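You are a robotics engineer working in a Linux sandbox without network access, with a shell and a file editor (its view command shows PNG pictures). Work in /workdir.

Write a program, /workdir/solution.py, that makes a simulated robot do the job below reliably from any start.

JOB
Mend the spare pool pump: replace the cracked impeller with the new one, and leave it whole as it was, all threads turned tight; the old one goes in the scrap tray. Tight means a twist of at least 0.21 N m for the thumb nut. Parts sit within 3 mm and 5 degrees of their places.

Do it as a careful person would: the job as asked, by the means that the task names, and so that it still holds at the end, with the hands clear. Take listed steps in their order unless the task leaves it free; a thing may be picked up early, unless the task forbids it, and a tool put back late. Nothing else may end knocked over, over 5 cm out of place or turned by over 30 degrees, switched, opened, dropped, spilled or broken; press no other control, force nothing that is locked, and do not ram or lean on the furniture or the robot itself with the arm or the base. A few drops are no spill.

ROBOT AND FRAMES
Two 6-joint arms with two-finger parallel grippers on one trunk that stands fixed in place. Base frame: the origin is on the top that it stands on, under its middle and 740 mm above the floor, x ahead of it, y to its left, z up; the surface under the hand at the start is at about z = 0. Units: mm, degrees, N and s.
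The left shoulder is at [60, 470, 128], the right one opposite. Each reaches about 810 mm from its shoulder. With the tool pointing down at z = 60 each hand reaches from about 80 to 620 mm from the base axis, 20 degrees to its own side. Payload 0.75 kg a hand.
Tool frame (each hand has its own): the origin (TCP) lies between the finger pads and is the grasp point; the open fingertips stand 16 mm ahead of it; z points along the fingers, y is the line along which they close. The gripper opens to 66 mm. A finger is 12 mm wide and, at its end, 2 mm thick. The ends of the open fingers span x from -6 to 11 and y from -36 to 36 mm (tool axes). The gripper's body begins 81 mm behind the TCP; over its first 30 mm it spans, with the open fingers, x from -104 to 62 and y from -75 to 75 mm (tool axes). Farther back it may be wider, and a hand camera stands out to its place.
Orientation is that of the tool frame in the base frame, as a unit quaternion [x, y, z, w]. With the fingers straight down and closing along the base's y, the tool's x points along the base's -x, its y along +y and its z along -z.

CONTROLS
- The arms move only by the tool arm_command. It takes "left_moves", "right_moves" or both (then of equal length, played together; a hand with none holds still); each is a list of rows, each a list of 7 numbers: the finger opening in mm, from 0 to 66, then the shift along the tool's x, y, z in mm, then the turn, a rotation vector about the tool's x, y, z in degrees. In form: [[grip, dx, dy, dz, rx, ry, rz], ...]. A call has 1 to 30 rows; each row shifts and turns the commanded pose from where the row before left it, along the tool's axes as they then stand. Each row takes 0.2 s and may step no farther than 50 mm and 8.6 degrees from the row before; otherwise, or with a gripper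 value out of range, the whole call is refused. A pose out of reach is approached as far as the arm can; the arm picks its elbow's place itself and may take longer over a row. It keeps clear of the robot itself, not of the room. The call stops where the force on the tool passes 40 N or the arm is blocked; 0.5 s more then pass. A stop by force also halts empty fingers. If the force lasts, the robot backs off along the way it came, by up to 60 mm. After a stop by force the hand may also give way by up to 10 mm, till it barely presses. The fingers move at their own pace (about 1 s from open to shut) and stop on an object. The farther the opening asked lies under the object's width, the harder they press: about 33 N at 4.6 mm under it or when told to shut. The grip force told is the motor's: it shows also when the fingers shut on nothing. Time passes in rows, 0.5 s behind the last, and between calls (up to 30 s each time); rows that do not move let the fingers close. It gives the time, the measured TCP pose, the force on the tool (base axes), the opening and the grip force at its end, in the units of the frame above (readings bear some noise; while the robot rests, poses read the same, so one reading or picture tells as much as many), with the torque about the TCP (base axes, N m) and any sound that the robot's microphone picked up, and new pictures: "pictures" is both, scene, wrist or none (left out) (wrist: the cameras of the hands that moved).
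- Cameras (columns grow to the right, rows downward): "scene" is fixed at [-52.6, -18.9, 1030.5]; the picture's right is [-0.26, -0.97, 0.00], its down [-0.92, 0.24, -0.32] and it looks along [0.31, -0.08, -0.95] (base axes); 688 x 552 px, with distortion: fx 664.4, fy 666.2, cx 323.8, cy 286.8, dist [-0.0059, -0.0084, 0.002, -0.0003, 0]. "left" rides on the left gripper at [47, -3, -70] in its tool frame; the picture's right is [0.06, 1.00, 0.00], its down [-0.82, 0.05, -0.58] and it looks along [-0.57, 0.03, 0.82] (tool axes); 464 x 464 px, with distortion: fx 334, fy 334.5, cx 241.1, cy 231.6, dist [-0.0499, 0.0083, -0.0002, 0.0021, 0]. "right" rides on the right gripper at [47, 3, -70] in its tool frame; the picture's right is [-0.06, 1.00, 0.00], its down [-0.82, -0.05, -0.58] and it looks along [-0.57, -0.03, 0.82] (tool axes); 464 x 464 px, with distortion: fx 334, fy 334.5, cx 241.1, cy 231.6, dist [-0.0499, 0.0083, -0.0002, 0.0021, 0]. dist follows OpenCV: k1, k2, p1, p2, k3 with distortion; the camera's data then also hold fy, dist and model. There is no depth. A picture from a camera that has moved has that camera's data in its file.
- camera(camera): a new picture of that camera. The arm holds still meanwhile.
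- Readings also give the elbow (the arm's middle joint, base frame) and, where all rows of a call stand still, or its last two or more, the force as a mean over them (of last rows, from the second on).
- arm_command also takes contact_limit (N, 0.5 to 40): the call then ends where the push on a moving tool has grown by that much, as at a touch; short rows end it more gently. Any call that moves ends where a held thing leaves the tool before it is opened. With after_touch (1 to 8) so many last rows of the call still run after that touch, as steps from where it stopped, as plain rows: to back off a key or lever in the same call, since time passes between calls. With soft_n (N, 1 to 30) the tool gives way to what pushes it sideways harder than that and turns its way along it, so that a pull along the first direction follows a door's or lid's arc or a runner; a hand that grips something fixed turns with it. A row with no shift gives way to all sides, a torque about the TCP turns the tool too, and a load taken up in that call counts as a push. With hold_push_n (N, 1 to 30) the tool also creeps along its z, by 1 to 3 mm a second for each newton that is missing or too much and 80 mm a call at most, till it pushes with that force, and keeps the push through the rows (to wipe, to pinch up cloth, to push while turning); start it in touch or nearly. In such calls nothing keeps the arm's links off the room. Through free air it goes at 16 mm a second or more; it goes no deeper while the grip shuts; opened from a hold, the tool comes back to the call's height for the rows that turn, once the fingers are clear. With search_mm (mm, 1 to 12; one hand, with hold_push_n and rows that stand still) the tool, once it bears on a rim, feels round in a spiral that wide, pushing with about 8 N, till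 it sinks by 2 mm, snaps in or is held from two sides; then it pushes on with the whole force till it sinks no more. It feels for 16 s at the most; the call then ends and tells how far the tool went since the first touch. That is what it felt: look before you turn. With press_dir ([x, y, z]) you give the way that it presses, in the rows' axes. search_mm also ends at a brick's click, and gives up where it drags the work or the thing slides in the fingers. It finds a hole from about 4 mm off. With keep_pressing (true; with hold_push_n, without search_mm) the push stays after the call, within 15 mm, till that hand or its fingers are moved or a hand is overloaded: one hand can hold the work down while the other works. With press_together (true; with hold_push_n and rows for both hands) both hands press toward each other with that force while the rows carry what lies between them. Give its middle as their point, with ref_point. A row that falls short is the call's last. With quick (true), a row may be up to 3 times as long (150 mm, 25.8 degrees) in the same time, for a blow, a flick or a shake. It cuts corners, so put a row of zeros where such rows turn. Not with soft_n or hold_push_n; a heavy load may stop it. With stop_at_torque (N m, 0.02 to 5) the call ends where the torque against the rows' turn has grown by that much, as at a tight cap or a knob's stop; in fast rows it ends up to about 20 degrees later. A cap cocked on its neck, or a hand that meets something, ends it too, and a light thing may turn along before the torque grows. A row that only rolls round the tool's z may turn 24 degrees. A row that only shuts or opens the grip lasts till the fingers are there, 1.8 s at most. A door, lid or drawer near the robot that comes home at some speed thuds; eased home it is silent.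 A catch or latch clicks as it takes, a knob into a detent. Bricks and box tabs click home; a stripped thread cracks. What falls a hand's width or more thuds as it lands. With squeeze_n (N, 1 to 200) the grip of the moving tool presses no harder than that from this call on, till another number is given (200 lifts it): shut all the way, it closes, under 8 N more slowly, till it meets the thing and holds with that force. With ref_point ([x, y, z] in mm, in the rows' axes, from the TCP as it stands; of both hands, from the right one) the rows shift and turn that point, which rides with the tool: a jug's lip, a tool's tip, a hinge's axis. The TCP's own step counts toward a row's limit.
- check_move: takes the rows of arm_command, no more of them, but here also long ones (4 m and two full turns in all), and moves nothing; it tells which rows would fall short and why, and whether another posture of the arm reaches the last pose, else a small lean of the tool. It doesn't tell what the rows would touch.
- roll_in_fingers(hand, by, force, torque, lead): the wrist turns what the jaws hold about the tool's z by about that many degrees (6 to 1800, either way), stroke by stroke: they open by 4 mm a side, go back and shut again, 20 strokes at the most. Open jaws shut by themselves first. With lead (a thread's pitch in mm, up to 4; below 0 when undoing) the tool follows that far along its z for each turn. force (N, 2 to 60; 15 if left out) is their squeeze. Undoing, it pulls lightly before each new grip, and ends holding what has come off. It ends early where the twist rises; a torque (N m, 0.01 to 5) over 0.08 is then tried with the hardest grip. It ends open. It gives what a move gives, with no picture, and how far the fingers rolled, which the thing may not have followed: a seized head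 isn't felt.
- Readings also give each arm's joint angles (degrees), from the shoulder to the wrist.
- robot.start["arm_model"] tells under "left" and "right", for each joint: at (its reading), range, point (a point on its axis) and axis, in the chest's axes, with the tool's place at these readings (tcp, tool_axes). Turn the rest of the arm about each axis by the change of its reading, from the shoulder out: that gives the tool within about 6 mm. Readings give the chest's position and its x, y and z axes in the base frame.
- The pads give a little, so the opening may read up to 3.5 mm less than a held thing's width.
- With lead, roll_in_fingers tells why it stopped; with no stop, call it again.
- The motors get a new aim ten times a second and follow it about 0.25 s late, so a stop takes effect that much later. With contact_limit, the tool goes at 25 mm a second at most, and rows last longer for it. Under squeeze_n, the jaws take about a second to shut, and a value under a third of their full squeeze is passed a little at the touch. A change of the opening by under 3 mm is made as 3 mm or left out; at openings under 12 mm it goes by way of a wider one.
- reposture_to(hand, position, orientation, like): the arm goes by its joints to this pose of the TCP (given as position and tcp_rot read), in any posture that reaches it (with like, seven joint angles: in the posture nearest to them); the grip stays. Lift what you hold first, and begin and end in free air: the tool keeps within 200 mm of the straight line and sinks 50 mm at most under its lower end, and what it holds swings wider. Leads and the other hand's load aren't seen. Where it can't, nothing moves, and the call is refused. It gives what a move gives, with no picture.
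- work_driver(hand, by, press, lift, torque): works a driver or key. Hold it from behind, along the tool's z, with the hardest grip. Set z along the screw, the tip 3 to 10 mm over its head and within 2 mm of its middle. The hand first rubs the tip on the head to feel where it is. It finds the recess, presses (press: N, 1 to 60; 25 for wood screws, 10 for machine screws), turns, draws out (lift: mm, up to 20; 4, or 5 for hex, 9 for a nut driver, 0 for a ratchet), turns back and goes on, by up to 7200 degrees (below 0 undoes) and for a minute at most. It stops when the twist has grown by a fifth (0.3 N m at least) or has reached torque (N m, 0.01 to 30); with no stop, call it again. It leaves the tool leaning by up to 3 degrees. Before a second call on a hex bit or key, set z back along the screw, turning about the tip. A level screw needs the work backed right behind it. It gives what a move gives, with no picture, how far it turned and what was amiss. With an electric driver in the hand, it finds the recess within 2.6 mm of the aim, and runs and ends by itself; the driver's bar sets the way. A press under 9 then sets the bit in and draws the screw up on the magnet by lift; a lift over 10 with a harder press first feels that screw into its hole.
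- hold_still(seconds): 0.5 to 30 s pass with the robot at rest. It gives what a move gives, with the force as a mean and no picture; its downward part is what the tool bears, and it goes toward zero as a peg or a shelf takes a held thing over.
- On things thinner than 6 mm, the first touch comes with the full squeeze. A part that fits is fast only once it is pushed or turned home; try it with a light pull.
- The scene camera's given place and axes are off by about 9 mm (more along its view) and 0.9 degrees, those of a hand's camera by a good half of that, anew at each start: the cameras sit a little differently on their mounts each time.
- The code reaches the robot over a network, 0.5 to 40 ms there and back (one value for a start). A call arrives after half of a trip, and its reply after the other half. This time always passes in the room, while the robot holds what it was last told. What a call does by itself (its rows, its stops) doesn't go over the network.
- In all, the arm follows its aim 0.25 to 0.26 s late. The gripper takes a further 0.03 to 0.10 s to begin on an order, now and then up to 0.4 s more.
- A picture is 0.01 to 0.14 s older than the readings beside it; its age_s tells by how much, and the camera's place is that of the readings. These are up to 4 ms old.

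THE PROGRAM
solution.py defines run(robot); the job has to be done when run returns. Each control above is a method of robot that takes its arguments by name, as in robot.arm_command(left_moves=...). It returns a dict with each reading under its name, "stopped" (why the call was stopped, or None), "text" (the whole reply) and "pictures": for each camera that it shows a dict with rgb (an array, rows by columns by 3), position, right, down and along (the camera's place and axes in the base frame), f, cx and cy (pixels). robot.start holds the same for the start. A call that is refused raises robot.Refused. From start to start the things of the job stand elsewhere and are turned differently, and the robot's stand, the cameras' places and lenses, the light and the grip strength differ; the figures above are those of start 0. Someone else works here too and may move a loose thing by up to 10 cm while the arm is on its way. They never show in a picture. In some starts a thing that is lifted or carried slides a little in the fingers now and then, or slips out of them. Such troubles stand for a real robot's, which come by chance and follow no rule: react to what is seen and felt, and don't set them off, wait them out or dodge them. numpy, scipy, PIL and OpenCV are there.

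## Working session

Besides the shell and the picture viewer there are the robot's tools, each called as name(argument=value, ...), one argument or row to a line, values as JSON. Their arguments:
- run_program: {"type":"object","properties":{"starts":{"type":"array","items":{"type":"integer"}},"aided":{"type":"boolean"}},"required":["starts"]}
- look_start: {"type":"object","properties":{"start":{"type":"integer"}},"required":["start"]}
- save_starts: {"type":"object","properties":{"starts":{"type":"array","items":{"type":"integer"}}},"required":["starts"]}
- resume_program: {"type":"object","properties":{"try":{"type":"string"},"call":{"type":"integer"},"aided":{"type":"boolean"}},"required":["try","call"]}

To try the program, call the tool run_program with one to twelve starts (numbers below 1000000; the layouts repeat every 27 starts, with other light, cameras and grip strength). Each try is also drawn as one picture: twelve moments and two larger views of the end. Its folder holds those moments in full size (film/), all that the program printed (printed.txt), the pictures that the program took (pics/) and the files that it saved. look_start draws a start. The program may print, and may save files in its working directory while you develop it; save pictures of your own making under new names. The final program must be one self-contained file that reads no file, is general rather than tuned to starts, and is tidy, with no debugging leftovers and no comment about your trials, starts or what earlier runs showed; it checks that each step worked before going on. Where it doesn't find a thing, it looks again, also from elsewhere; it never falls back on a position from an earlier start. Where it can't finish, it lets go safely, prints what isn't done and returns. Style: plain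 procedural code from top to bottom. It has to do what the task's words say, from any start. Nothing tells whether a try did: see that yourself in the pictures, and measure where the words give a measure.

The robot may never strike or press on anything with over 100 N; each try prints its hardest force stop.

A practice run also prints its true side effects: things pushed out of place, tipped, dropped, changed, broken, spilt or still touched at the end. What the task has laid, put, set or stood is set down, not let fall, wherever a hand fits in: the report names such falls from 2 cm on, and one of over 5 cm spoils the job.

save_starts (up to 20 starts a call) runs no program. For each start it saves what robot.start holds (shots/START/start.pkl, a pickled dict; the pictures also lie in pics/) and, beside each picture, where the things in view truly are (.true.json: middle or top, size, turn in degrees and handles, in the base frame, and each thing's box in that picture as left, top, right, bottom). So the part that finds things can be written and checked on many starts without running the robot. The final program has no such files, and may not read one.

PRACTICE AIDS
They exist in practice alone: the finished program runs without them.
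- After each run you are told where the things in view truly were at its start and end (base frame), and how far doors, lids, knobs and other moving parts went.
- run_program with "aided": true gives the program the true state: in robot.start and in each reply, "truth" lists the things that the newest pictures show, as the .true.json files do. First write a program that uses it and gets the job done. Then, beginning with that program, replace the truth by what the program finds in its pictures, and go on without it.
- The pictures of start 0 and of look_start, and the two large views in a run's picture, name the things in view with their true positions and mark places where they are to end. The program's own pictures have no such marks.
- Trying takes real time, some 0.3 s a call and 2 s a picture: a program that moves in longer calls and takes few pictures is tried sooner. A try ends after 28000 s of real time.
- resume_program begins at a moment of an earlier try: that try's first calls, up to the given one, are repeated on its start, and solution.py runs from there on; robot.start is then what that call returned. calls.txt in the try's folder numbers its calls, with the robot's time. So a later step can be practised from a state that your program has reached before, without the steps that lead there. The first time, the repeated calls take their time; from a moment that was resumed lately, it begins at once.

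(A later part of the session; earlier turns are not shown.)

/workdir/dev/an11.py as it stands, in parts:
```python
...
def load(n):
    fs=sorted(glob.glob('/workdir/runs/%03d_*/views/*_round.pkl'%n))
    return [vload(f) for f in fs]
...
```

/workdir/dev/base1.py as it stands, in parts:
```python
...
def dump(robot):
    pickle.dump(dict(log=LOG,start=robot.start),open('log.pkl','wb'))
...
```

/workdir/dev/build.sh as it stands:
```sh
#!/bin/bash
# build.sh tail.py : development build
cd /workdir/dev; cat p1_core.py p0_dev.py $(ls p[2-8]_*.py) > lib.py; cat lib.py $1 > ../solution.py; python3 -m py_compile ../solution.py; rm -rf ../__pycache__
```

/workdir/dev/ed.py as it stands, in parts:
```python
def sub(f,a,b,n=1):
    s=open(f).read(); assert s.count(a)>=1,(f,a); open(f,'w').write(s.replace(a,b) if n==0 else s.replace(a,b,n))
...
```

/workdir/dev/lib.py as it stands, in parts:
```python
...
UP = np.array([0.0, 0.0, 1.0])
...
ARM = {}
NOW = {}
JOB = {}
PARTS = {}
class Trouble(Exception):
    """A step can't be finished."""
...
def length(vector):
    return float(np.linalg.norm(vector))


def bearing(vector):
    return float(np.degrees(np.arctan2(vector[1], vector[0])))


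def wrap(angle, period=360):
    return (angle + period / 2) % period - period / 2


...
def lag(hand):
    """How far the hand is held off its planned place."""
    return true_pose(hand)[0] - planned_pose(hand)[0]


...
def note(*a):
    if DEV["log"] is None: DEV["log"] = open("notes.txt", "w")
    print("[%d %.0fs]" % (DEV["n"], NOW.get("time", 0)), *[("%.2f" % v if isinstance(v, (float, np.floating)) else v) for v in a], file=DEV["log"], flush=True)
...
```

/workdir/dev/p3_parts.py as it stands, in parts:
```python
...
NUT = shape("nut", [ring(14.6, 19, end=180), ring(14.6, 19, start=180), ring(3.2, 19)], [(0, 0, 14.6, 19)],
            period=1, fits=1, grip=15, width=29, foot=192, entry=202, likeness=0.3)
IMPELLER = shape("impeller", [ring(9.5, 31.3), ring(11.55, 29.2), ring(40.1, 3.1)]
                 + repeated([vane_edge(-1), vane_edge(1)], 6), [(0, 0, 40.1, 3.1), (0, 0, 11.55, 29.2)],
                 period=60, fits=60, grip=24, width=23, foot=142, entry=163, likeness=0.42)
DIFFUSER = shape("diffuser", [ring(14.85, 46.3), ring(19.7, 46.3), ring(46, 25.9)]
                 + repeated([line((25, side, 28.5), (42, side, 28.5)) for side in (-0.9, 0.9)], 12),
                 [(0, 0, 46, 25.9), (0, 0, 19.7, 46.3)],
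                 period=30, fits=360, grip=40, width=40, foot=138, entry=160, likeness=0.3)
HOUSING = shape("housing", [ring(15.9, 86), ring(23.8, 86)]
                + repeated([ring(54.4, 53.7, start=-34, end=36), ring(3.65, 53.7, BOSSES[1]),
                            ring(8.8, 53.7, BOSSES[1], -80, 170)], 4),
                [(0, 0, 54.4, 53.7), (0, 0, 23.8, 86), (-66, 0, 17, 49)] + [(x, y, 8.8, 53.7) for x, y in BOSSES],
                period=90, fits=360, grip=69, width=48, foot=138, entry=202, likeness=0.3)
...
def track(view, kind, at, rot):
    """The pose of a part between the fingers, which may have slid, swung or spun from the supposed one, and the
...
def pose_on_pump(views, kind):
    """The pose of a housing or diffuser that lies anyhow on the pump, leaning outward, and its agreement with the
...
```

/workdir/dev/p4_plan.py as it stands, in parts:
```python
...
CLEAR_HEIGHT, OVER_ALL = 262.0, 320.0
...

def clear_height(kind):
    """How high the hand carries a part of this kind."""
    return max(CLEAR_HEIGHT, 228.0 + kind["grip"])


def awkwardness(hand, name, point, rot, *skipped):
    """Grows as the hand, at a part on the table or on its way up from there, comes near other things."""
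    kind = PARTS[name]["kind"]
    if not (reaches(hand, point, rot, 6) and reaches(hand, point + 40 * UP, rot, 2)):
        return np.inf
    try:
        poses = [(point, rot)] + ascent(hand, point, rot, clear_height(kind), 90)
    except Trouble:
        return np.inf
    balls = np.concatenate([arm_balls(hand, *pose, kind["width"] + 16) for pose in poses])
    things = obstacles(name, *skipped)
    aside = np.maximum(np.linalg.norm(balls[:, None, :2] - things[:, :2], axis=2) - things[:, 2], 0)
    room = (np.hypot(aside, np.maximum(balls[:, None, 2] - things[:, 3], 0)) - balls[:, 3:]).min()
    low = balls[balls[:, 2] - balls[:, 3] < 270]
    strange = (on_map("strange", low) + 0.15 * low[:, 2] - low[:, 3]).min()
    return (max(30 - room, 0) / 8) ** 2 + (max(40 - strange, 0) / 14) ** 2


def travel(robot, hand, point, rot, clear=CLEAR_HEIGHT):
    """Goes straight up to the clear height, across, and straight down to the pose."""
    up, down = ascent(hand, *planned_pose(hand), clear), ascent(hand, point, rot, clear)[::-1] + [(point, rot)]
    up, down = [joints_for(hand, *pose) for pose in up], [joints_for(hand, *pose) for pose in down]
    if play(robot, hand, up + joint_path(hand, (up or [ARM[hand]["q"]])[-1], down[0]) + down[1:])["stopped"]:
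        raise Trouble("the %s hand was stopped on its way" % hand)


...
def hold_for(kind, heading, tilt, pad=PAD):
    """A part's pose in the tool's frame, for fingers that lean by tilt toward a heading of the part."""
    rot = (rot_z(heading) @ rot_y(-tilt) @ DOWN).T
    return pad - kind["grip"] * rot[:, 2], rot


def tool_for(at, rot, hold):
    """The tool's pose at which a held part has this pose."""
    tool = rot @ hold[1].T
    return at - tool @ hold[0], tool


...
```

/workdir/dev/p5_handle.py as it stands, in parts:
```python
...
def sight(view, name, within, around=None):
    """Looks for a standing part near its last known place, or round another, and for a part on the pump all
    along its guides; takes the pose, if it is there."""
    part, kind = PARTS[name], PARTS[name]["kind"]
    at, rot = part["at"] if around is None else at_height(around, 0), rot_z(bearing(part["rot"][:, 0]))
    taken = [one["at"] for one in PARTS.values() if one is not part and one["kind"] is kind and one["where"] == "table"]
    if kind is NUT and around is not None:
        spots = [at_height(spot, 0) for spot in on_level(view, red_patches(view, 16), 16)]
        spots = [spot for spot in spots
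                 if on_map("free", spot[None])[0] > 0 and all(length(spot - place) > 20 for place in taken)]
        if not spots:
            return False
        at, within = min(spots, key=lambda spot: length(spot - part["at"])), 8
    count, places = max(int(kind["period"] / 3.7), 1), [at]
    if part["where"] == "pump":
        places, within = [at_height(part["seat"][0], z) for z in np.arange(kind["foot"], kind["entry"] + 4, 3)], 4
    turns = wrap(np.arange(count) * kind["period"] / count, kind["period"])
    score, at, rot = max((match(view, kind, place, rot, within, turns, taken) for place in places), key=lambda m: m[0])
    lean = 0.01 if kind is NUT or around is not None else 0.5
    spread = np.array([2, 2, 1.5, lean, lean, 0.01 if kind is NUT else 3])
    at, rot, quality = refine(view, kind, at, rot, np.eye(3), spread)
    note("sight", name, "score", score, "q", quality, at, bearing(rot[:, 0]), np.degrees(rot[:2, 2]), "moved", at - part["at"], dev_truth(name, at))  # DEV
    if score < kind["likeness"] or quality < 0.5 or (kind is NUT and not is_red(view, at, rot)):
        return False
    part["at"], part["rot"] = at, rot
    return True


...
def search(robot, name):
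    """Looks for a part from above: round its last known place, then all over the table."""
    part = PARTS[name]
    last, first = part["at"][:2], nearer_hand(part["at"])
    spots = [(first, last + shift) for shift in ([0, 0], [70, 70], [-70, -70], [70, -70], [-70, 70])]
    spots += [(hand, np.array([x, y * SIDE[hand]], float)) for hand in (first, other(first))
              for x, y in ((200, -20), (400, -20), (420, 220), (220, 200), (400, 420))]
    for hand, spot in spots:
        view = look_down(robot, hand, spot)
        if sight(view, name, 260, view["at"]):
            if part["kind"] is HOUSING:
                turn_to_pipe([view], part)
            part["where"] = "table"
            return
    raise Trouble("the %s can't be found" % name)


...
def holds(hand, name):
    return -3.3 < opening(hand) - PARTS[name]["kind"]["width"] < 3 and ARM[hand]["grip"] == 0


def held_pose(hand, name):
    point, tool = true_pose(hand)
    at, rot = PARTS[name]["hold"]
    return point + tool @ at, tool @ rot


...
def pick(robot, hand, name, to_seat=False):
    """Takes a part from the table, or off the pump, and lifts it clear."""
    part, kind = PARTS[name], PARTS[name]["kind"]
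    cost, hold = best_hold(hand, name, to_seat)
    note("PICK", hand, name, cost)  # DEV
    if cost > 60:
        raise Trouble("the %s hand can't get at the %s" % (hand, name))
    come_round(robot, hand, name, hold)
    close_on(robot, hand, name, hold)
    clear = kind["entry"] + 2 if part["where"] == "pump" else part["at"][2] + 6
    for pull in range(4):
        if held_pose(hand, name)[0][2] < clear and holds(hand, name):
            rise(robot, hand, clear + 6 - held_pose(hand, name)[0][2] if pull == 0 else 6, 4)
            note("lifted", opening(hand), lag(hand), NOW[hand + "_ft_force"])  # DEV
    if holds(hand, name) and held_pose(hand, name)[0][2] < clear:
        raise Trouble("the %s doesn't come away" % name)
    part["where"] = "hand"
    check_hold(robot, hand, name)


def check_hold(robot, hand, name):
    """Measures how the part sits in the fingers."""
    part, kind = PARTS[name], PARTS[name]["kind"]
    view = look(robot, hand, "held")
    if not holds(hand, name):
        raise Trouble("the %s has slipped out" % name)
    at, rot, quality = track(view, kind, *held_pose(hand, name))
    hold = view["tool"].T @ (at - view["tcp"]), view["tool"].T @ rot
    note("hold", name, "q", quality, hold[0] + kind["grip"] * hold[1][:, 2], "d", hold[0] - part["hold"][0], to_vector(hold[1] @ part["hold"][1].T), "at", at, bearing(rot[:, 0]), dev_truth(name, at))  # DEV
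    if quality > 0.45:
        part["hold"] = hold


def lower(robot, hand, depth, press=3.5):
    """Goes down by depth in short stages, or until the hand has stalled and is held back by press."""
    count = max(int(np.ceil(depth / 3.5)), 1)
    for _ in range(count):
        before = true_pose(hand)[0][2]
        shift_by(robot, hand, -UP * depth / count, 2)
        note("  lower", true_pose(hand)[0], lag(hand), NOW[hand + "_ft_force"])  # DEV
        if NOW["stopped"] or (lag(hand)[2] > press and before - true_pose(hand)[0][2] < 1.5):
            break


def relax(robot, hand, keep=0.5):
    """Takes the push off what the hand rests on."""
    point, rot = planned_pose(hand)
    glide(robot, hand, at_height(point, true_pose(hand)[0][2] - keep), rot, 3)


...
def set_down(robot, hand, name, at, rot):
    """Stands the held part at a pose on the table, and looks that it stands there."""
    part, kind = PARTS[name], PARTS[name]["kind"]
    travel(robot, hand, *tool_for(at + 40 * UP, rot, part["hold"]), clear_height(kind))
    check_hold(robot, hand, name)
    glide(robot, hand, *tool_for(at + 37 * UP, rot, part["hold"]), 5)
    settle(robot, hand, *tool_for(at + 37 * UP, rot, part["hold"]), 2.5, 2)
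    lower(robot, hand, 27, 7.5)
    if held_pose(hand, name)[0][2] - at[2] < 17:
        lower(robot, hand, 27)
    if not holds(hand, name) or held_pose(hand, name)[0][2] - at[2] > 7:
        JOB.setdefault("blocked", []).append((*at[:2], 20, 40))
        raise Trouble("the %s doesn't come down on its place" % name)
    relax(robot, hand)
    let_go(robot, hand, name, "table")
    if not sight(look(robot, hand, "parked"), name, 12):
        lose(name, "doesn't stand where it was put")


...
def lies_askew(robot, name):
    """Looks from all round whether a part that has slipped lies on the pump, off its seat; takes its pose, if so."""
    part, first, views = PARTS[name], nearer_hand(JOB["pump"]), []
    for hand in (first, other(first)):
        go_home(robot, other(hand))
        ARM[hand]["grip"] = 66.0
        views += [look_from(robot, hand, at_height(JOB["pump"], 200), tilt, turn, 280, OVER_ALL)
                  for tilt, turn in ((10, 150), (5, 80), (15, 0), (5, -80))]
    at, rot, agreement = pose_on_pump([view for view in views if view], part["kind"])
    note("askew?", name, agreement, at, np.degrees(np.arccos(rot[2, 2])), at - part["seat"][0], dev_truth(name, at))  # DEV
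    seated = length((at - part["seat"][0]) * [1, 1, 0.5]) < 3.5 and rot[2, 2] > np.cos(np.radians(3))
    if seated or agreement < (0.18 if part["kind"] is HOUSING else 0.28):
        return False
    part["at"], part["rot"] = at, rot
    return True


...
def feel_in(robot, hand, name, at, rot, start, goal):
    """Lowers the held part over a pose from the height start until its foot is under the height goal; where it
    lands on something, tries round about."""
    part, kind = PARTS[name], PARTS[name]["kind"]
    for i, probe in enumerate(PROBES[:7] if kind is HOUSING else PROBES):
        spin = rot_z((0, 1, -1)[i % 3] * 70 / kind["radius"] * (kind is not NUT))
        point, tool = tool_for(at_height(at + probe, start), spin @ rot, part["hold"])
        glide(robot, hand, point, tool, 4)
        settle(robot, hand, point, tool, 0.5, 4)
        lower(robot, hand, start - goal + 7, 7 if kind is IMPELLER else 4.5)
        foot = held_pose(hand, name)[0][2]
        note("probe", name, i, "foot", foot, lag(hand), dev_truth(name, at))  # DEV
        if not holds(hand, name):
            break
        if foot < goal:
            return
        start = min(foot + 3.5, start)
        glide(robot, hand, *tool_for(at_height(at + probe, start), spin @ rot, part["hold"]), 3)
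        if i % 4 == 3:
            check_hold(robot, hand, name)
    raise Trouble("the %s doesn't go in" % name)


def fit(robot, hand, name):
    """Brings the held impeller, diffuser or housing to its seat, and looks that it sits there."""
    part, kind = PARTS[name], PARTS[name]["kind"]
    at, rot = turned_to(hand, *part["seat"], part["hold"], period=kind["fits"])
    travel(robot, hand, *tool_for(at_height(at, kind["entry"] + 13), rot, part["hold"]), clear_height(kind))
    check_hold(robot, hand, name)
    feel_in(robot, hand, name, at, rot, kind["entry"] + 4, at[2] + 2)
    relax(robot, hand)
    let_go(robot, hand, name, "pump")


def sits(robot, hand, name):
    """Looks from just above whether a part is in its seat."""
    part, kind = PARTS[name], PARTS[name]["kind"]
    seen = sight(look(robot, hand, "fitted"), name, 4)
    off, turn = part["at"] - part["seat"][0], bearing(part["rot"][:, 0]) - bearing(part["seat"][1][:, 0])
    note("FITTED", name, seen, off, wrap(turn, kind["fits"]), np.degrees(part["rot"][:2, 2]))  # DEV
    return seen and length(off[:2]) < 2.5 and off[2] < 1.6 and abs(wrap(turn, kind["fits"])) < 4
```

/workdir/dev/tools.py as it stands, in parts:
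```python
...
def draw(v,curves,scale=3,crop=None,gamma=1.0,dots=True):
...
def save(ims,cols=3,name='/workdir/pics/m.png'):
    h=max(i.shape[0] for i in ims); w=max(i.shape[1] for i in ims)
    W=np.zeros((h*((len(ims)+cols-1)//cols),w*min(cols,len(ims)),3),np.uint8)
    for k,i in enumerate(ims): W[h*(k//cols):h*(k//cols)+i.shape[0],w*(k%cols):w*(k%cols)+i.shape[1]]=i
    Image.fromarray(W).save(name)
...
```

```bash
cd /workdir/dev; mkdir -p bak/pre_c; cp p*.py bak/pre_c/; python3 - <<'EOF'
from ed import *
f='p5_handle.py'
sub(f,'''    at, rot, agreement = pose_on_pump(''','''    at, rot, score = pose_on_pump(''')
sub(f,'''note("askew?", name, agreement,''','''note("askew?", name, score,''')
sub(f,'''if seated or agreement <''','''if seated or score <''')
sub(f,'''    part["where"] = "hand"
    check_hold(robot, hand, name)


def check_hold(robot, hand, name):
    """Measures how the part sits in the fingers."""
''','''    if check_hold(robot, hand, name) > 6 and part["where"] == "table":
        raise Trouble("the %s has slid in the fingers" % name)
    part["where"] = "hand"


def check_hold(robot, hand, name):
    """Measures how the part sits in the fingers; gives how far it has slid there."""
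''')
sub(f,'''    if quality > 0.45:
        part["hold"] = hold
''','''    if quality <= 0.45:
        return 0.0
    before, part["hold"] = part["hold"], hold
    return length(hold[0] - before[0] + kind["grip"] * (hold[1] - before[1])[:, 2])
''')
sub(f,'''    """Goes down by depth in short stages, or until the hand has stalled and is held back by press."""
    count = max(int(np.ceil(depth / 3.5)), 1)
    for _ in range(count):
        before''','''    """Takes the held part down by depth in short stages, or until the hand has stalled and is held back by press."""
    count = max(int(np.ceil(depth / 3.5)), 1)
    for _ in range(count):
        if not holds(hand, ARM[hand]["held"]):
            break
        before''')
sub(f,'''    if not holds(hand, name) or held_pose(hand, name)[0][2] - at[2] > 7:
        JOB''','''    if not holds(hand, name) or held_pose(hand, name)[0][2] - at[2] > 7:
        check_hold(robot, hand, name)
    if held_pose(hand, name)[0][2] - at[2] > 7:
        JOB''')
sub(f,'''    part, kind = PARTS[name], PARTS[name]["kind"]
    travel(robot, hand, *tool_for(at + 40 * UP, rot, part["hold"]), clear_height(kind))
''','''    part = PARTS[name]
    travel(robot, hand, *tool_for(at + 40 * UP, rot, part["hold"]), clear_height(part["hold"]))
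''')
sub(f,'''rot, part["hold"]), clear_height(kind))''','''rot, part["hold"]), clear_height(part["hold"]))''')
sub(f,'''70 / kind["radius"] * (kind is not NUT))''','''70 / kind["radius"] * (kind is IMPELLER or kind is HOUSING))''')
sub(f,'''if i % 4 == 3:''','''if i % 4 == 0:''')
sub(f,'''at[2] + 2)
    relax(robot, hand)''','''at[2] + 2)
    if kind is IMPELLER:
        lower(robot, hand, 12 - lag(hand)[2], 12)
    relax(robot, hand)''')
sub(f,'''kind["fits"])) < 4''','''kind["fits"])) < 3.2''')
f='p4_plan.py'
sub(f,'''def clear_height(kind):
    """How high the hand carries a part of this kind."""
    return max(CLEAR_HEIGHT, 228.0 + kind["grip"])
''','''def clear_height(hold):
    """How high the hand carries a part in this hold."""
    return max(CLEAR_HEIGHT, 221.0 - hold[0] @ hold[1][:, 2])
''')
sub(f,'''clear_height(kind), 90)''','''clear_height(hold_for(kind, 0, 0)), 90)''')
sub(f,'''        raise Trouble("the %s hand was stopped on its way" % hand)''','''        raise Trouble("the %s hand was stopped on its way (%s)" % (hand, NOW["stopped"]))''')
EOF
grep -n "clear_height\|is not NUT\|kind not in" p*.py; cat t15.py; cat res.sh drop.sh nt.sh; cat an17.py; ls /tmp/held.pkl; cat p2_calib.py | sed -n 1,110p
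```

```text
p3_parts.py:210:    spins = kind not in (NUT, HOUSING)
p4_plan.py:80:def clear_height(hold):
p4_plan.py:91:        poses = [(point, rot)] + ascent(hand, point, rot, clear_height(hold_for(kind, 0, 0)), 90)
p5_handle.py:234:    travel(robot, hand, *tool_for(at + 40 * UP, rot, part["hold"]), clear_height(part["hold"]))
p5_handle.py:345:    travel(robot, hand, *tool_for(at_height(at, kind["entry"] + 13), rot, part["hold"]), clear_height(part["hold"]))
RESUME = None  # DEV
STRICT = False  # DEV
UNTIL = 99  # DEV
#!/bin/bash
# res.sh folder state step until
cd /workdir/dev; printf "RESUME = ('$1','$2',$3)  # DEV\nSTRICT = False  # DEV\nUNTIL = $4  # DEV\n" > /tmp/tres.py; ./build.sh /tmp/tres.py
#!/bin/bash
# drop.sh folder step name dx dy until
cd /workdir/dev; (cat t18.py; echo "DROP = ('$1',$2,'$3',($4,$5))"; echo "UNTIL = $6") > /tmp/t18x.py; ./build.sh /tmp/t18x.py
#!/bin/bash
grep -v "lower\|settle\|  down\|  tight\|regrip\|idle" $(ls -d /workdir/runs/* | tail -1)/notes.txt | grep -A${1:-14} DROPPED | cut -c1-230
from tools import *
lib.note=lambda *a:None
H=[o for o in pickle.load(open('/tmp/held.pkl','rb')) if o[1]=='housing']
def boss_outline(camera):
    curves=[]
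    for boss in BOSSES:
        toward=bearing(camera[:2]-boss); half=np.degrees(np.arccos(min(8.8/length(camera[:2]-boss),1)))
        out=bearing(boss)
        curves+=[ring(3.65,53.7,boss),ring(8.8,53.7,boss,out-125,out+125)]
        for side in (-1,1):
            if abs(wrap(toward+side*half-out))<125:
                foot=at_height(boss,0)+8.8*rot_z(toward+side*half)[:,0]
                curves.append(line(foot+14*UP,foot+52*UP))
    return shape("bosses",curves,HOUSING["solids"])
def spin_curve(view,at,rot,turns):
    cosine,sine=edge_fields(cv2.GaussianBlur(tones(view),(0,0),1.0),2.0)
    res=[]
    for t in turns:
        r=rot@rot_z(t); kind=boss_outline((view['at']-at)@r); s=in_sight(dict(view,opening=OPEN or view['opening']),kind,at,r)
        px=project(view,at+kind['points'][s]@r.T); al=project(view,at+(kind['points']+0.2*kind['tangents'])[s]@r.T)-px
        a=2*np.arctan2(al[:,1],al[:,0])
        res.append((np.sum(sample(cosine,px)*np.cos(a)+sample(sine,px)*np.sin(a)),s.sum()))
    return np.array(res)
if __name__=='__main__':
  if not os.path.exists('/tmp/tr.pkl'):
    D=[]
    for f,n,_,tilt in H:
        v,A,J=pickle.load(open(f,'rb'))
        t=[t for t in v['truth'] if t['name']=='pump housing']
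        if not t or 'yaw' not in J or t[0]['tilt']>6: continue
        h=J['PARTS']['housing']['hold']; at,rot=v['tcp']+v['tool']@h[0],v['tool']@h[1]
        at,rot,q=track(v,HOUSING,at,rot)
        D.append((f,tilt,q,at,rot,wrap(t[0]['yaw']+90+J['yaw']-bearing(rot[:,0]),90)))
    pickle.dump(D,open('/tmp/tr.pkl','wb'))
  for f,tilt,q,at,rot,err in pickle.load(open('/tmp/tr.pkl','rb')):
    if (tilt<12 and abs(err)<2) or q<0.5: continue
    v=pickle.load(open(f,'rb'))[0]; s='%-38s t%2d err %5.1f'%(f[14:].replace('/views',''),tilt,err)
    for OPEN in (0,1000):
        turns=np.arange(-16,16.1,0.5); c=spin_curve(v,at,rot,turns); i=c[:,0].argmax(); far=np.abs(turns-turns[i])>2
        s+=' | %5.1f sum %4.1f n %2d at0 %4.1f 2nd %4.1f'%(turns[i],c[i,0],c[i,1],c[32,0],c[far,0].max())
    print(s)
/tmp/held.pkl

# ---------------------------------------------------------------- cameras

def make_view(picture, hand=None):
    """A picture with its camera's data; that of a hand also with the arm's readings and corrections."""
    u, _, vt = np.linalg.svd(np.array([picture["right"], picture["down"], picture["along"]], float).T)
    view = {"rgb": np.asarray(picture["rgb"]), "at": np.array(picture["position"], float), "rot": u @ vt,
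            "lens": np.array([[picture["f"], 0, picture["cx"]], [0, picture.get("fy", picture["f"]), picture["cy"]],
                              [0, 0, 1]], float),
            "dist": np.array(picture.get("dist", np.zeros(5)), float), "hand": hand}
    if hand:
        view["q"], view["opening"] = read_joints(hand), opening(hand)
        point, rot = forward(hand, view["q"])
        view["read_at"], view["read_rot"] = rot.T @ (view["at"] - point), rot.T @ view["rot"]
        view = corrected(view, ARM[hand]["offset"], ARM[hand]["shift"], ARM[hand]["mount"])
    return view


def corrected(view, offset, shift, mount):
    point, rot = forward(view["hand"], view["q"] + offset)
    return dict(view, tcp=point + shift, tool=rot, at=point + shift + rot @ (view["read_at"] + mount[:3]),
                rot=rot @ to_matrix(mount[3:]) @ view["read_rot"])


def look(robot, hand, tag=""):
    """A picture from a hand at rest."""
    view = make_view(set_grip(robot, hand, ARM[hand]["grip"], pictures="wrist")["pictures"][hand], hand)
    keep(view, tag)  # DEV
    return view


def project(view, points):
    local = (np.asarray(points, float) - view["at"]) @ view["rot"]
    depth = np.maximum(local[..., 2], 1e-3)
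    x, y = np.clip(local[..., 0] / depth, -2, 2), np.clip(local[..., 1] / depth, -2, 2)
    k1, k2, p1, p2, k3 = view["dist"]
    r2 = x * x + y * y
    radial = 1 + r2 * (k1 + r2 * (k2 + r2 * k3))
    bent = np.stack([x * radial + 2 * p1 * x * y + p2 * (r2 + 2 * x * x),
                     y * radial + p1 * (r2 + 2 * y * y) + 2 * p2 * x * y], -1)
    return bent * np.diag(view["lens"])[:2] + view["lens"][:2, 2]


def rays(view, pixels):
    flat = cv2.undistortPoints(np.array(pixels, float).reshape(-1, 1, 2), view["lens"], view["dist"])[:, 0]
    return np.c_[flat, np.ones(len(flat))] @ view["rot"].T


def on_level(view, pixels, z):
    """Where the pixels' rays meet the level z."""
    ray = rays(view, pixels) if len(pixels) else np.zeros((0, 3))
    return view["at"] + ray * ((z - view["at"][2]) / np.minimum(ray[:, 2:], -1e-3))


def sample(image, pixels):
    return map_coordinates(image, [pixels[..., 1], pixels[..., 0]], order=1, mode="nearest")


def inside(view, pixels, border=2):
    rows, columns = view["rgb"].shape[:2]
    return np.all((pixels >= border) & (pixels <= [columns - 1 - border, rows - 1 - border]), -1)


def brightness(view):
    return view["rgb"].astype(np.float32).mean(2)


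def redness(view):
    rgb = cv2.GaussianBlur(view["rgb"].astype(np.float32), (0, 0), 0.7)
    return (rgb[..., 0] - np.maximum(rgb[..., 1], rgb[..., 2])) / (rgb[..., 0] + 25)


def red_patches(view, z):
    """The pixels at the middle of the red patches that would be of a nut's size on the level z."""
    _, _, stats, middles = cv2.connectedComponentsWithStats((redness(view) > 0.33).astype(np.uint8))
    areas = stats[:, 4] * ((on_level(view, middles, z) - view["at"]) @ view["rot"][:, 2] / view["lens"][0, 0]) ** 2
    return middles[(areas > 250) & (areas < 1800)]


def nut_holes(view):
    """The pixels at the middle of the holes in the red nuts' tops."""
    red = gaussian_filter(view["rgb"][..., 0].astype(np.float32) - view["rgb"][..., 1:].max(2), 0.6)
    filled = cv2.morphologyEx(red, cv2.MORPH_CLOSE, cv2.getStructuringElement(cv2.MORPH_ELLIPSE, (31, 31)))
    count, labels, stats, _ = cv2.connectedComponentsWithStats(((red < 0.6 * filled) & (filled > 45)).astype(np.uint8))
    is_red, found = redness(view) > 0.33, []
    for label in range(1, count):
        left, top, width, height, area = stats[label]
        if not 12 < area < 700 or max(width, height) > 32:
            continue
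        hole = cv2.dilate((labels == label).astype(np.uint8), np.ones((5, 5), np.uint8))
        ring = cv2.dilate(hole, np.ones((5, 5), np.uint8)) > hole
        level = np.median(red[ring])
        if is_red[ring].mean() < 0.97 or np.percentile(red[ring], 4) < 0.75 * level or \
                not inside(view, np.array([[left, top], [left + width, top + height]]), 3).all():
            continue
        weight = np.clip((0.85 * level - red) / (0.3 * level), 0, 1) * hole
        rows, columns = np.nonzero(weight)
        found.append(np.average(np.c_[columns, rows], axis=0, weights=weight[rows, columns]))
    return np.array(found).reshape(-1, 2)


# ---------------------------------------------------------------- calibration

STUD_SPACING, NUT_TOP = 45.6, 211.0


def studs(centre, yaw, z):
    corners = STUD_SPACING * np.array([[-1, 1, 0], [1, 1, 0], [1, -1, 0], [-1, -1, 0]])
    return at_height(centre, z) + corners @ rot_z(yaw).T
```

```bash
cd /workdir/dev; ./build.sh t15.py; cat tools.py | head -40; python3 - <<'EOF'
import ast,re
s=open('/workdir/dev/lib.py').read()
tree=ast.parse(s)
top={n.name for n in tree.body if isinstance(n,(ast.FunctionDef,ast.ClassDef))}
for f in tree.body:
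    if isinstance(f,ast.FunctionDef):
        st={n.id for n in ast.walk(f) if isinstance(n,ast.Name) and isinstance(n.ctx,ast.Store)}|{a.arg for n in ast.walk(f) if isinstance(n,ast.arguments) for a in n.args}
        if st&top: print(f.name, st&top)
EOF
python3 -c "
import pickle
H=pickle.load(open('/tmp/held.pkl','rb')); print(len(H)); print(H[:3])
from collections import Counter; print(Counter(h[1] for h in H))"; ls /workdir/runs/064_start123456/views | sed -n 1,400p | grep held | tr '\n' ' '; nproc
```

```text
import sys,glob; sys.path.insert(0,'/workdir/dev')
import lib
from lib import *
lib.note=lambda *a:print(*[("%.2f" % v if isinstance(v, (float, np.floating)) else v) for v in a])
from PIL import Image
def vload(f,state=None):
    v,A,J=pickle.load(open(f,'rb'))
    if state: A,_,J,_=pickle.load(open(state,'rb'))
    ARM.update(A); JOB.update(J)
    if v['hand'] and state:
        a=A[v['hand']]; v=corrected(v,a['offset'],a['shift'],a['mount'])
    return v
def circ(c,r,z,n=72):
    t=np.linspace(0,2*np.pi,n); return at_height(c,z)+r*np.c_[np.cos(t),np.sin(t),0*t]
def draw(v,curves,scale=3,crop=None,gamma=1.0,dots=True):
    im=cv2.resize((255*(v['rgb']/255.)**gamma).astype(np.uint8),None,fx=scale,fy=scale,interpolation=cv2.INTER_CUBIC)
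    cols=[(0,255,0),(0,255,255),(255,255,0),(255,0,255),(80,160,255),(255,128,0),(255,255,255)]
    for i,c in enumerate(curves):
        uv=(project(v,c)+0.5)*scale-0.5
        for u in uv:
            if np.all(np.abs(u)<5000): cv2.circle(im,(int(round(u[0])),int(round(u[1]))),1,cols[i%7],-1)
    if crop: im=im[crop[1]*scale:crop[3]*scale,crop[0]*scale:crop[2]*scale]
    return im
def save(ims,cols=3,name='/workdir/pics/m.png'):
    h=max(i.shape[0] for i in ims); w=max(i.shape[1] for i in ims)
    W=np.zeros((h*((len(ims)+cols-1)//cols),w*min(cols,len(ims)),3),np.uint8)
    for k,i in enumerate(ims): W[h*(k//cols):h*(k//cols)+i.shape[0],w*(k%cols):w*(k%cols)+i.shape[1]]=i
    Image.fromarray(W).save(name)
def fitcirc(vs,c,r,z,gamma=0.5,win=3,img=None,arc=None):
    """refine r,z of a circle with known centre by edge strength over views"""
    G=[]
    for v in vs:
        g=gaussian_filter((img(v) if img else brightness(v)**gamma),0.8); G.append(np.hypot(*np.gradient(g)))
    best=[]
    for rr in r+np.arange(-win,win,0.2):
        for zz in z+np.arange(-win,win,0.2):
            best.append((sum(np.sqrt(sample(g,project(v,circ(c,rr,zz)))).mean() for v,g in zip(vs,G)),rr,zz))
    return np.array(max(best))
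def rect(v,c,yaw,z,half=50,res=0.125,gamma=0.7,grid=10):
    u,w=np.meshgrid(np.arange(-half,half,res),-np.arange(-half,half,res))
set_grip {'opening'}
restore {'run'}
nut_holes {'ring', 'is_red'}
finger_corners {'rise'}
viewing_pose {'sight'}
find_pump {'other'}
in_sight {'rise'}
track {'swing'}
relax {'keep'}
902
[('/workdir/runs/021_start0/views/0104_held.pkl', 'thumb nut 1', True, 0), ('/workdir/runs/025_start0/views/0086_held.pkl', 'first nut', True, 0), ('/workdir/runs/025_start0/views/0125_held.pkl', 'second nut', True, 0)]
Counter({'housing': 172, 'diffuser': 145, 'old impeller': 130, 'third nut': 102, 'fourth nut': 101, 'first nut': 93, 'second nut': 92, 'new impeller': 66, 'thumb nut 1': 1})
0085_held.pkl 0129_held.pkl 0205_held.pkl 0270_held.pkl 0298_held.pkl 0300_held.pkl 0327_held.pkl 0329_held.pkl 0356_held.pkl 0358_held.pkl 0389_held.pkl 0391_held.pkl 0422_held.pkl 0424_held.pkl 0450_held.pkl 0452_held.pkl 0480_held.pkl 0482_held.pkl 0514_held.pkl 0540_held.pkl 0549_held.pkl 0560_held.pkl 2
```

```bash
cd /workdir/dev; grep -n "\brise\b\|\bsight\b\|\bother\b" p2_calib.py; sed -n 110,255p p2_calib.py
```

```text
134:            rise = gaussian_filter(slope[1] * outward[0] + slope[0] * outward[1], 1.5)
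135:            scores.append(np.sqrt(np.maximum(sample(rise, points + shifts[:, None]), 0)).mean(1))
154:    sight = rot @ (np.array([-0.57, 0, 0.82]) + above * np.array([0.82, 0, 0.58]))
155:    return target - distance * sight / length(sight) - rot @ [47, 0, -70], rot
189:        for one, other in combinations(found, 2):
190:            centre, yaw = at_height((one + other) / 2, 0), wrap(bearing(one - other) - 45, 90)


def finger_corner(side, width):
    return np.array([-1.52, side * (width / 2 - 0.1), FINGERTIP])


def finger_corners(views):
    """The pixels of the open fingertips' far corners, from the outline that all views have in common."""
    view = views[0]
    grey = gaussian_filter(np.log(np.max([brightness(v) for v in views], axis=0) + 15), 0.7)
    slope = np.gradient(grey)
    found = []
    for side in (-1, 1):
        corner = finger_corner(side, view["opening"])
        tip, inner = corner + [10, 0, 0], corner + [-3.5, 0.8 * side, -25]
        pixels = project(view, view["tcp"] + np.array([corner, tip, inner]) @ view["tool"].T)
        edges = []
        for end in pixels[1:]:
            along = (end - pixels[0]) / length(end - pixels[0])
            outward = np.array([along[1], -along[0]]) * np.sign(-side * along[1])
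            edges.append((pixels[0] + np.linspace(0.15, 0.8, 16)[:, None] * (end - pixels[0]), outward))
        shifts = np.stack(np.meshgrid(np.arange(-60, 61), np.arange(-60, 61)), -1).reshape(-1, 2)
        scores = []
        for points, outward in edges:
            rise = gaussian_filter(slope[1] * outward[0] + slope[0] * outward[1], 1.5)
            scores.append(np.sqrt(np.maximum(sample(rise, points + shifts[:, None]), 0)).mean(1))
        shift = shifts[np.argmax(scores[0] * scores[1])]
        lines = []
        for points, outward in edges:
            steps = np.arange(-7, 7.01, 0.25)
            profile = sample(np.exp(grey), (points + shift)[:, None] + steps[:, None] * outward)
            low, high = profile[:, :4].mean(1, keepdims=True), profile[:, -4:].mean(1, keepdims=True)
            share = np.clip(((profile - low) / np.maximum(high - low, 1) - 0.25) / 0.5, 0, 1)
            crossing = points + shift + (7.125 - 0.25 * share.sum(1))[:, None] * outward
            dx, dy, x, y = cv2.fitLine(crossing.astype(np.float32), cv2.DIST_L1, 0, 1e-3, 1e-3).ravel()
            lines.append(np.cross([x, y, 1], [x + dx, y + dy, 1.0]))
        meeting = np.cross(*lines)
        found.append(meeting[:2] / meeting[2])
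    return np.array(found)


def viewing_pose(hand, target, tilt, turn, distance, above=0.14):
    """A pose from which the target shows in the upper half of the picture, clear of the fingers."""
    rot = facing(hand, target, tilt) @ rot_z(turn)
    sight = rot @ (np.array([-0.57, 0, 0.82]) + above * np.array([0.82, 0, 0.58]))
    return target - distance * sight / length(sight) - rot @ [47, 0, -70], rot


def look_from(robot, hand, target, tilt, turn, distance, lowest):
    """A picture of the target, with the hand tilted further if the arm needs that; None if it is out of reach."""
    for extra in np.arange(0, 50, 2.5):
        point, rot = viewing_pose(hand, target, tilt + extra, turn * SIDE[hand], distance)
        point[2] = max(point[2], lowest)
        if reaches(hand, point, rot, 2):
            travel(robot, hand, point, rot, lowest)
            return look(robot, hand, "round")
    return None


def overhead_pose(hand, spot, z):
    """A pose from which the camera looks straight down, over the spot or as near to it as the arm gets."""
    for share in np.linspace(1, 0.3, 36):
        point = at_height(SHOULDER[hand][:2] + share * (spot[:2] - SHOULDER[hand][:2]), z)
        rot = facing(hand, point, 35) @ rot_z(160 * SIDE[hand])
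        if reaches(hand, point, rot, 2):
            break
    return point, rot


def find_pump(robot, hand):
    """Looks down from place after place for red nuts at three corners of their square; gives the view, the
    square's middle and its turn."""
    spots = [np.array([x, y * SIDE[hand]], float)
             for x, y in ((300, 60), (400, 180), (200, -60), (420, -60), (220, 250))]
    for spot in ([JOB["pump"]] if "pump" in JOB else []) + spots:
        swing(robot, hand, *overhead_pose(hand, spot, 390))
        view = look(robot, hand, "pump")
        view["holes"] = red_patches(view, NUT_TOP - 3)
        found = on_level(view, view["holes"], NUT_TOP)
        for one, other in combinations(found, 2):
            centre, yaw = at_height((one + other) / 2, 0), wrap(bearing(one - other) - 45, 90)
            if np.sum(np.linalg.norm(found[:, None] - studs(centre, yaw, NUT_TOP), axis=2).min(0) < 16) >= 3:
                return view, centre, yaw
    raise Trouble("the %s hand's camera doesn't find the pump" % hand)


def paired(view, nuts, slack, gate):
    """Which nuts a view's holes belong to, if all of them may be off together by slack; and their pixels."""
    gaps = nuts - on_level(view, view["holes"], NUT_TOP)[:, None]
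    shifts = sorted([np.zeros(3)] + [gap for gap in gaps.reshape(-1, 3) if length(gap) < slack], key=length)
    gaps = max((np.linalg.norm(gaps - shift, axis=2) for shift in shifts), key=lambda rest: np.sum(rest < gate))
    near = gaps.min(1) < gate
    return gaps.argmin(1)[near], view["holes"][near]


def fit_arm(hand, views, corners, pump_known):
    """Fits the joints' offsets, the camera's mount and the pump's place to the nuts and fingertips seen."""
    arm = ARM[hand]
    spread = np.r_[1, 0.4, 0.5, 3, 1.5, 3, [6] * 3, [6] * 3, [0.5] * 3, [1e-3 if pump_known else 200] * 3]

    def model(x):
        nuts = studs(JOB["pump"] + [x[15], x[16], 0], JOB["yaw"] + x[17], NUT_TOP)
        return [corrected(view, x[:6], x[6:9], x[9:15]) for view in views], nuts

    def misses(x, pairs):
        seen, nuts = model(x)
        out = [(project(view, nuts[which]) - pixels).ravel() for view, (which, pixels) in zip(seen, pairs)]
        if corners is not None:
            tips = np.array([finger_corner(side, views[0]["opening"]) for side in (-1, 1)])
            out.append((project(seen[0], seen[0]["tcp"] + tips @ seen[0]["tool"].T) - corners).ravel())
        return np.concatenate(out + [0.3 * x / spread])

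    x = np.r_[arm["offset"], arm["shift"], arm["mount"], 0, 0, 0]
    for slack, gate, scale in ((100 if len(views) == 1 else 60, 20, 8), (0, 12, 1), (0, 3, 0.4)):
        seen, nuts = model(x)
        pairs = [paired(view, nuts, slack, gate) for view in seen]
        x = least_squares(misses, x, args=(pairs,), loss="soft_l1", f_scale=scale, x_scale=np.minimum(spread, 5)).x
    count = sum(len(which) for which, _ in pairs)
    rest = misses(x, pairs)[:-len(x)]
    note("fit", hand, count, "off", x[:6], "shift", x[6:9], "mount", x[9:15], "pump", x[15:], "med", np.median(np.abs(rest)), "max", np.abs(rest).max(initial=0), "tips", rest[-4:])  # DEV
    arm["offset"], arm["shift"], arm["mount"] = x[:6], x[6:9], x[9:15]
    JOB["pump"], JOB["yaw"] = JOB["pump"] + [x[15], x[16], 0], JOB["yaw"] + x[17]
    return count, float(np.median(np.abs(rest))) if count else 99.0


def calibrate(robot, hand):
    """Looks at the four nuts from several sides and learns where this hand and its camera truly are; gives the
    views."""
    arm, pump_known = ARM[hand], "housing" in PARTS
    arm["offset"], arm["shift"], arm["mount"] = np.zeros(6), np.zeros(3), np.zeros(6)
    view, centre, yaw = find_pump(robot, hand)
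    if not pump_known:
        JOB["pump"], JOB["yaw"] = centre, yaw
    fit_arm(hand, [view], None, pump_known)
    views = [dict(view, holes=nut_holes(view))]
    for station in ((10, 110, 220), (22, 55, 190), (0, 35, 175), (28, 0, 180), (0, -35, 175), (22, -55, 190),
                    (5, -100, 190), (10, 0, 200), (5, 90, 180)):
        view = look_from(robot, hand, at_height(JOB["pump"], NUT_TOP), *station, 270)
        if view:
            views.append(dict(view, holes=nut_holes(view)))
        if len(views) in (2, 4):
            fit_arm(hand, views, None, pump_known)
    count, rest = fit_arm(hand, views, finger_corners(views), pump_known)
    if count < 14 or rest > 0.8:
        raise Trouble("the %s hand's camera can't make out the nuts" % hand)
    return [corrected(view, arm["offset"], arm["shift"], arm["mount"]) for view in views]
```

```bash
cd /workdir/dev; cat > an18.py <<'EOF'
from tools import *
import time
lib.note=lambda *a:None
KINDS={"nut": NUT, "impeller": IMPELLER, "diffuser": DIFFUSER, "housing": HOUSING}
KEY={"nut":"thumb nut","housing":"pump housing","diffuser":"pump diffuser"}
def one(f,name):
    v,A,J=pickle.load(open(f,'rb'))
    p=J['PARTS'][name]; kind=KINDS[p['kind']]; h=p['hold']
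    at0,rot0=v['tcp']+v['tool']@h[0],v['tool']@h[1]
    t0=time.time(); at,rot,q=track(v,kind,at0,rot0); dt=time.time()-t0
    key=KEY.get(p['kind'],"new impeller" if "new" in name else "cracked impeller")
    t=sorted([t for t in v['truth'] or [] if t['name']==key],key=lambda t:length(np.array(t['centre'])-at))
    slid=length(at-at0+kind['grip']*(rot-rot0)[:,2])
    return v,J,kind,at0,rot0,at,rot,q,dt,(t[0] if t else None),slid
if __name__=='__main__':
    ims=[]
    for n in ('0480','0482','0514','0540','0549','0560'):
        f='/workdir/runs/064_start123456/views/%s_held.pkl'%n
        v,J,kind,at0,rot0,at,rot,q,dt,t,slid=one(f,'housing')
        print(n,'q %.2f slid %.1f dt %.1f'%(q,slid,dt),at,'yaw %.1f (was %.1f)'%(bearing(rot[:,0]),bearing(rot0[:,0])),'tilt %.1f'%np.degrees(np.arccos(rot[2,2])),t and (t['centre'],t['foot_top_z'],'%.1f'%wrap(t['yaw']+90+J['yaw']-bearing(rot[:,0]),90),t['tilt']))
        ims.append(draw(v,[at0+kind['points']@rot0.T,at+kind['points']@rot.T],scale=1,gamma=0.6))
    save(ims)
EOF
python3 an18.py
```

```text
0480 q 0.92 slid 1.2 dt 0.2 [127.71 172.58  12.47] yaw -27.0 (was -27.0) tilt 0.5 ([120.0, 181.0, 55.0], [11.0, 98.0], '0.6', 0)
0482 q 0.88 slid 0.5 dt 0.2 [381.01  68.16 214.77] yaw -2.7 (was 0.3) tilt 0.4 ([372.0, 74.0, 258.0], [213.0, 302.0], '-0.7', 1)
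0514 q 0.89 slid 0.3 dt 0.2 [375.98  67.7  206.2 ] yaw -4.2 (was -0.2) tilt 0.8 ([368.0, 74.0, 249.0], [206.0, 293.0], '-0.1', 0)
0540 q 0.84 slid 0.5 dt 0.2 [127.92 171.88  40.48] yaw -30.8 (was -26.3) tilt 0.6 ([121.0, 181.0, 83.0], [39.0, 126.0], '0.4', 0)
0549 q 0.87 slid 24.5 dt 1.0 [310.29 382.61  14.42] yaw 25.9 (was 31.9) tilt 0.3 ([301.0, 380.0, 57.0], [14.0, 101.0], '-0.2', 0)
0560 q 0.87 slid 23.5 dt 1.0 [448.34 392.15  14.71] yaw 33.4 (was 39.4) tilt 1.2 ([440.0, 389.0, 58.0], [13.0, 102.0], '0.2', 1)
```

View /workdir/pics/m.png

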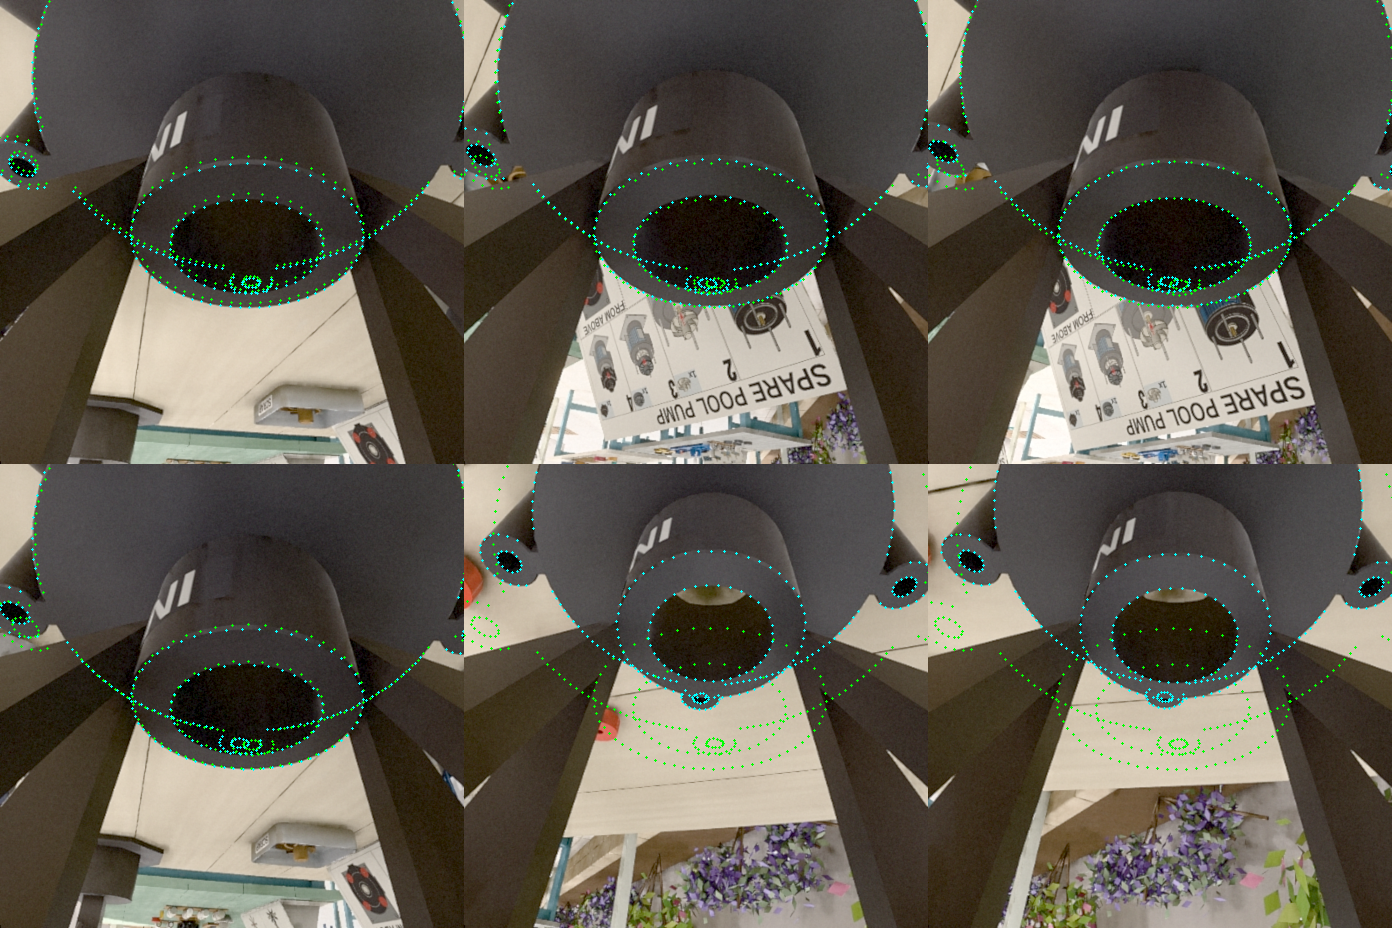

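```bash
cd /workdir/dev; cat > an19.py <<'EOF'
from an18 import *
import importlib.util,multiprocessing as mp
cv2.setNumThreads(1)
H=[h for h in pickle.load(open('/tmp/held.pkl','rb')) if h[1]!='thumb nut 1']
H=[h for i,h in enumerate(H) if 'nut' not in h[1] or i%3==0]
def job(h):
    try:
        v,J,kind,at0,rot0,at,rot,q,dt,t,slid=one(h[0],h[1])
    except Exception as e:
        return (h[0],h[1],None,repr(e))
    if t is None or 'yaw' not in J: return (h[0],h[1],None,'notruth')
    dz=(at[2]+kind['height']/2*rot[2,2])-np.mean(t['foot_top_z'])
    yerr=wrap(t['yaw']+90+J['yaw']-bearing(rot[:,0]),90) if kind is HOUSING else 0
    return (h[0],h[1],q,slid,dz,yerr,np.degrees(np.arccos(rot[2,2])),t['tilt'],dt,wrap(bearing(rot[:,0])-bearing(rot0[:,0])))
if __name__=='__main__':
    with mp.Pool(2) as p: R=p.map(job,H,chunksize=10)
    pickle.dump(R,open('/tmp/R19.pkl','wb'))
    print(sum(r[2] is None for r in R),set(r[3] for r in R if r[2] is None))
    for k in ('nut','impeller','diffuser','housing'):
        a=np.array([r[2:] for r in R if r[2] is not None and k in r[1]])
        print(k,len(a),'q',np.percentile(a[:,0],[1,5,50]),'slid',np.percentile(a[:,1],[50,95,100]),'dz',np.percentile(a[:,2],[0,5,50,95,100]),'yerr',np.percentile(a[:,3],[0,5,50,95,100]))
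    for r in R:
        if r[2] is not None and (r[3]>5 or abs(r[5])>2 or r[2]<0.5 or abs(r[6]-r[7])>4): print(r[0][14:].replace('/views',''),r[1],np.array(r[2:]))
EOF
OMP_NUM_THREADS=1 OPENBLAS_NUM_THREADS=1 python3 an19.py
```

```text
0 set()
nut 129 q [0.84 0.86 0.93] slid [1.06 3.25 4.78] dz [-1.7  -0.55  0.33  1.43  2.93] yerr [0. 0. 0. 0. 0.]
impeller 196 q [0.77 0.78 0.83] slid [0.75 2.04 2.59] dz [-4.22 -2.12 -0.75  0.33  1.84] yerr [0. 0. 0. 0. 0.]
diffuser 145 q [0.7  0.81 0.88] slid [ 0.58  2.26 20.68] dz [-1.66 -0.43  0.25  1.17  8.44] yerr [0. 0. 0. 0. 0.]
housing 172 q [0.75 0.79 0.88] slid [ 0.64  2.31 27.17] dz [-10.79  -0.95   0.26   1.69  14.66] yerr [-26.73  -1.73   0.03   0.63  15.07]
026_start22/0288_held.pkl housing [  0.93   1.18   0.49 -17.93   0.37   0.     0.18  12.  ]
026_start22/0290_held.pkl housing [  0.83   0.49  -0.76 -17.21   0.51   0.     0.19   5.5 ]
026_start23/0606_held.pkl housing [  0.9    0.79  -0.71 -10.67   1.5    1.     0.19  10.5 ]
027_start22/0513_held.pkl housing [  0.85   1.33   0.11  15.07   0.49   1.     0.2  -17.  ]
027_start22/0545_held.pkl housing [  0.79   0.26   0.2   15.03   0.82   1.     0.2  -17.  ]
028_start14/0277_held.pkl diffuser [ 0.54 20.68  8.44  0.   13.59  0.    1.04 -1.72]
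028_start3/0431_held.pkl diffuser [ 0.89  5.78  0.36  0.    0.29  1.    1.03 -5.56]
049_start23/0327_held.pkl housing [  0.79   2.08 -10.79   6.89  49.02  49.     0.21  -0.77]
050_start14/0278_held.pkl housing [ 0.47 27.17 14.66 -1.66 19.7  26.    1.23 -1.25]
051_start14/0279_held.pkl housing [  0.9    0.76  10.48 -26.73  57.77  57.     0.19   0.99]
052_start15/0323_held.pkl housing [  0.85   0.83   9.69 -20.88  51.25  51.     0.2    0.05]
053_start9/0355_held.pkl housing [ 0.8   3.36  3.52 -6.32 49.57 50.    0.2  -0.63]
059_start9/0356_held.pkl housing [  0.88   1.54  -6.63 -24.99  51.93  52.     0.21  -1.08]
059_start9/0359_held.pkl housing [ 0.83  7.89  4.68 -1.81 18.13 17.    1.2  -4.42]
061_start17/0490_held.pkl housing [  0.84   2.46   9.24 -22.81  49.99  50.     0.23  -1.15]
064_start123456/0549_held.pkl housing [ 0.87 24.51 -0.08 -0.23  0.32  0.    1.14 -6.  ]
064_start123456/0560_held.pkl housing [ 0.87 23.46  0.2   0.23  1.19  1.    1.14 -5.99]
```

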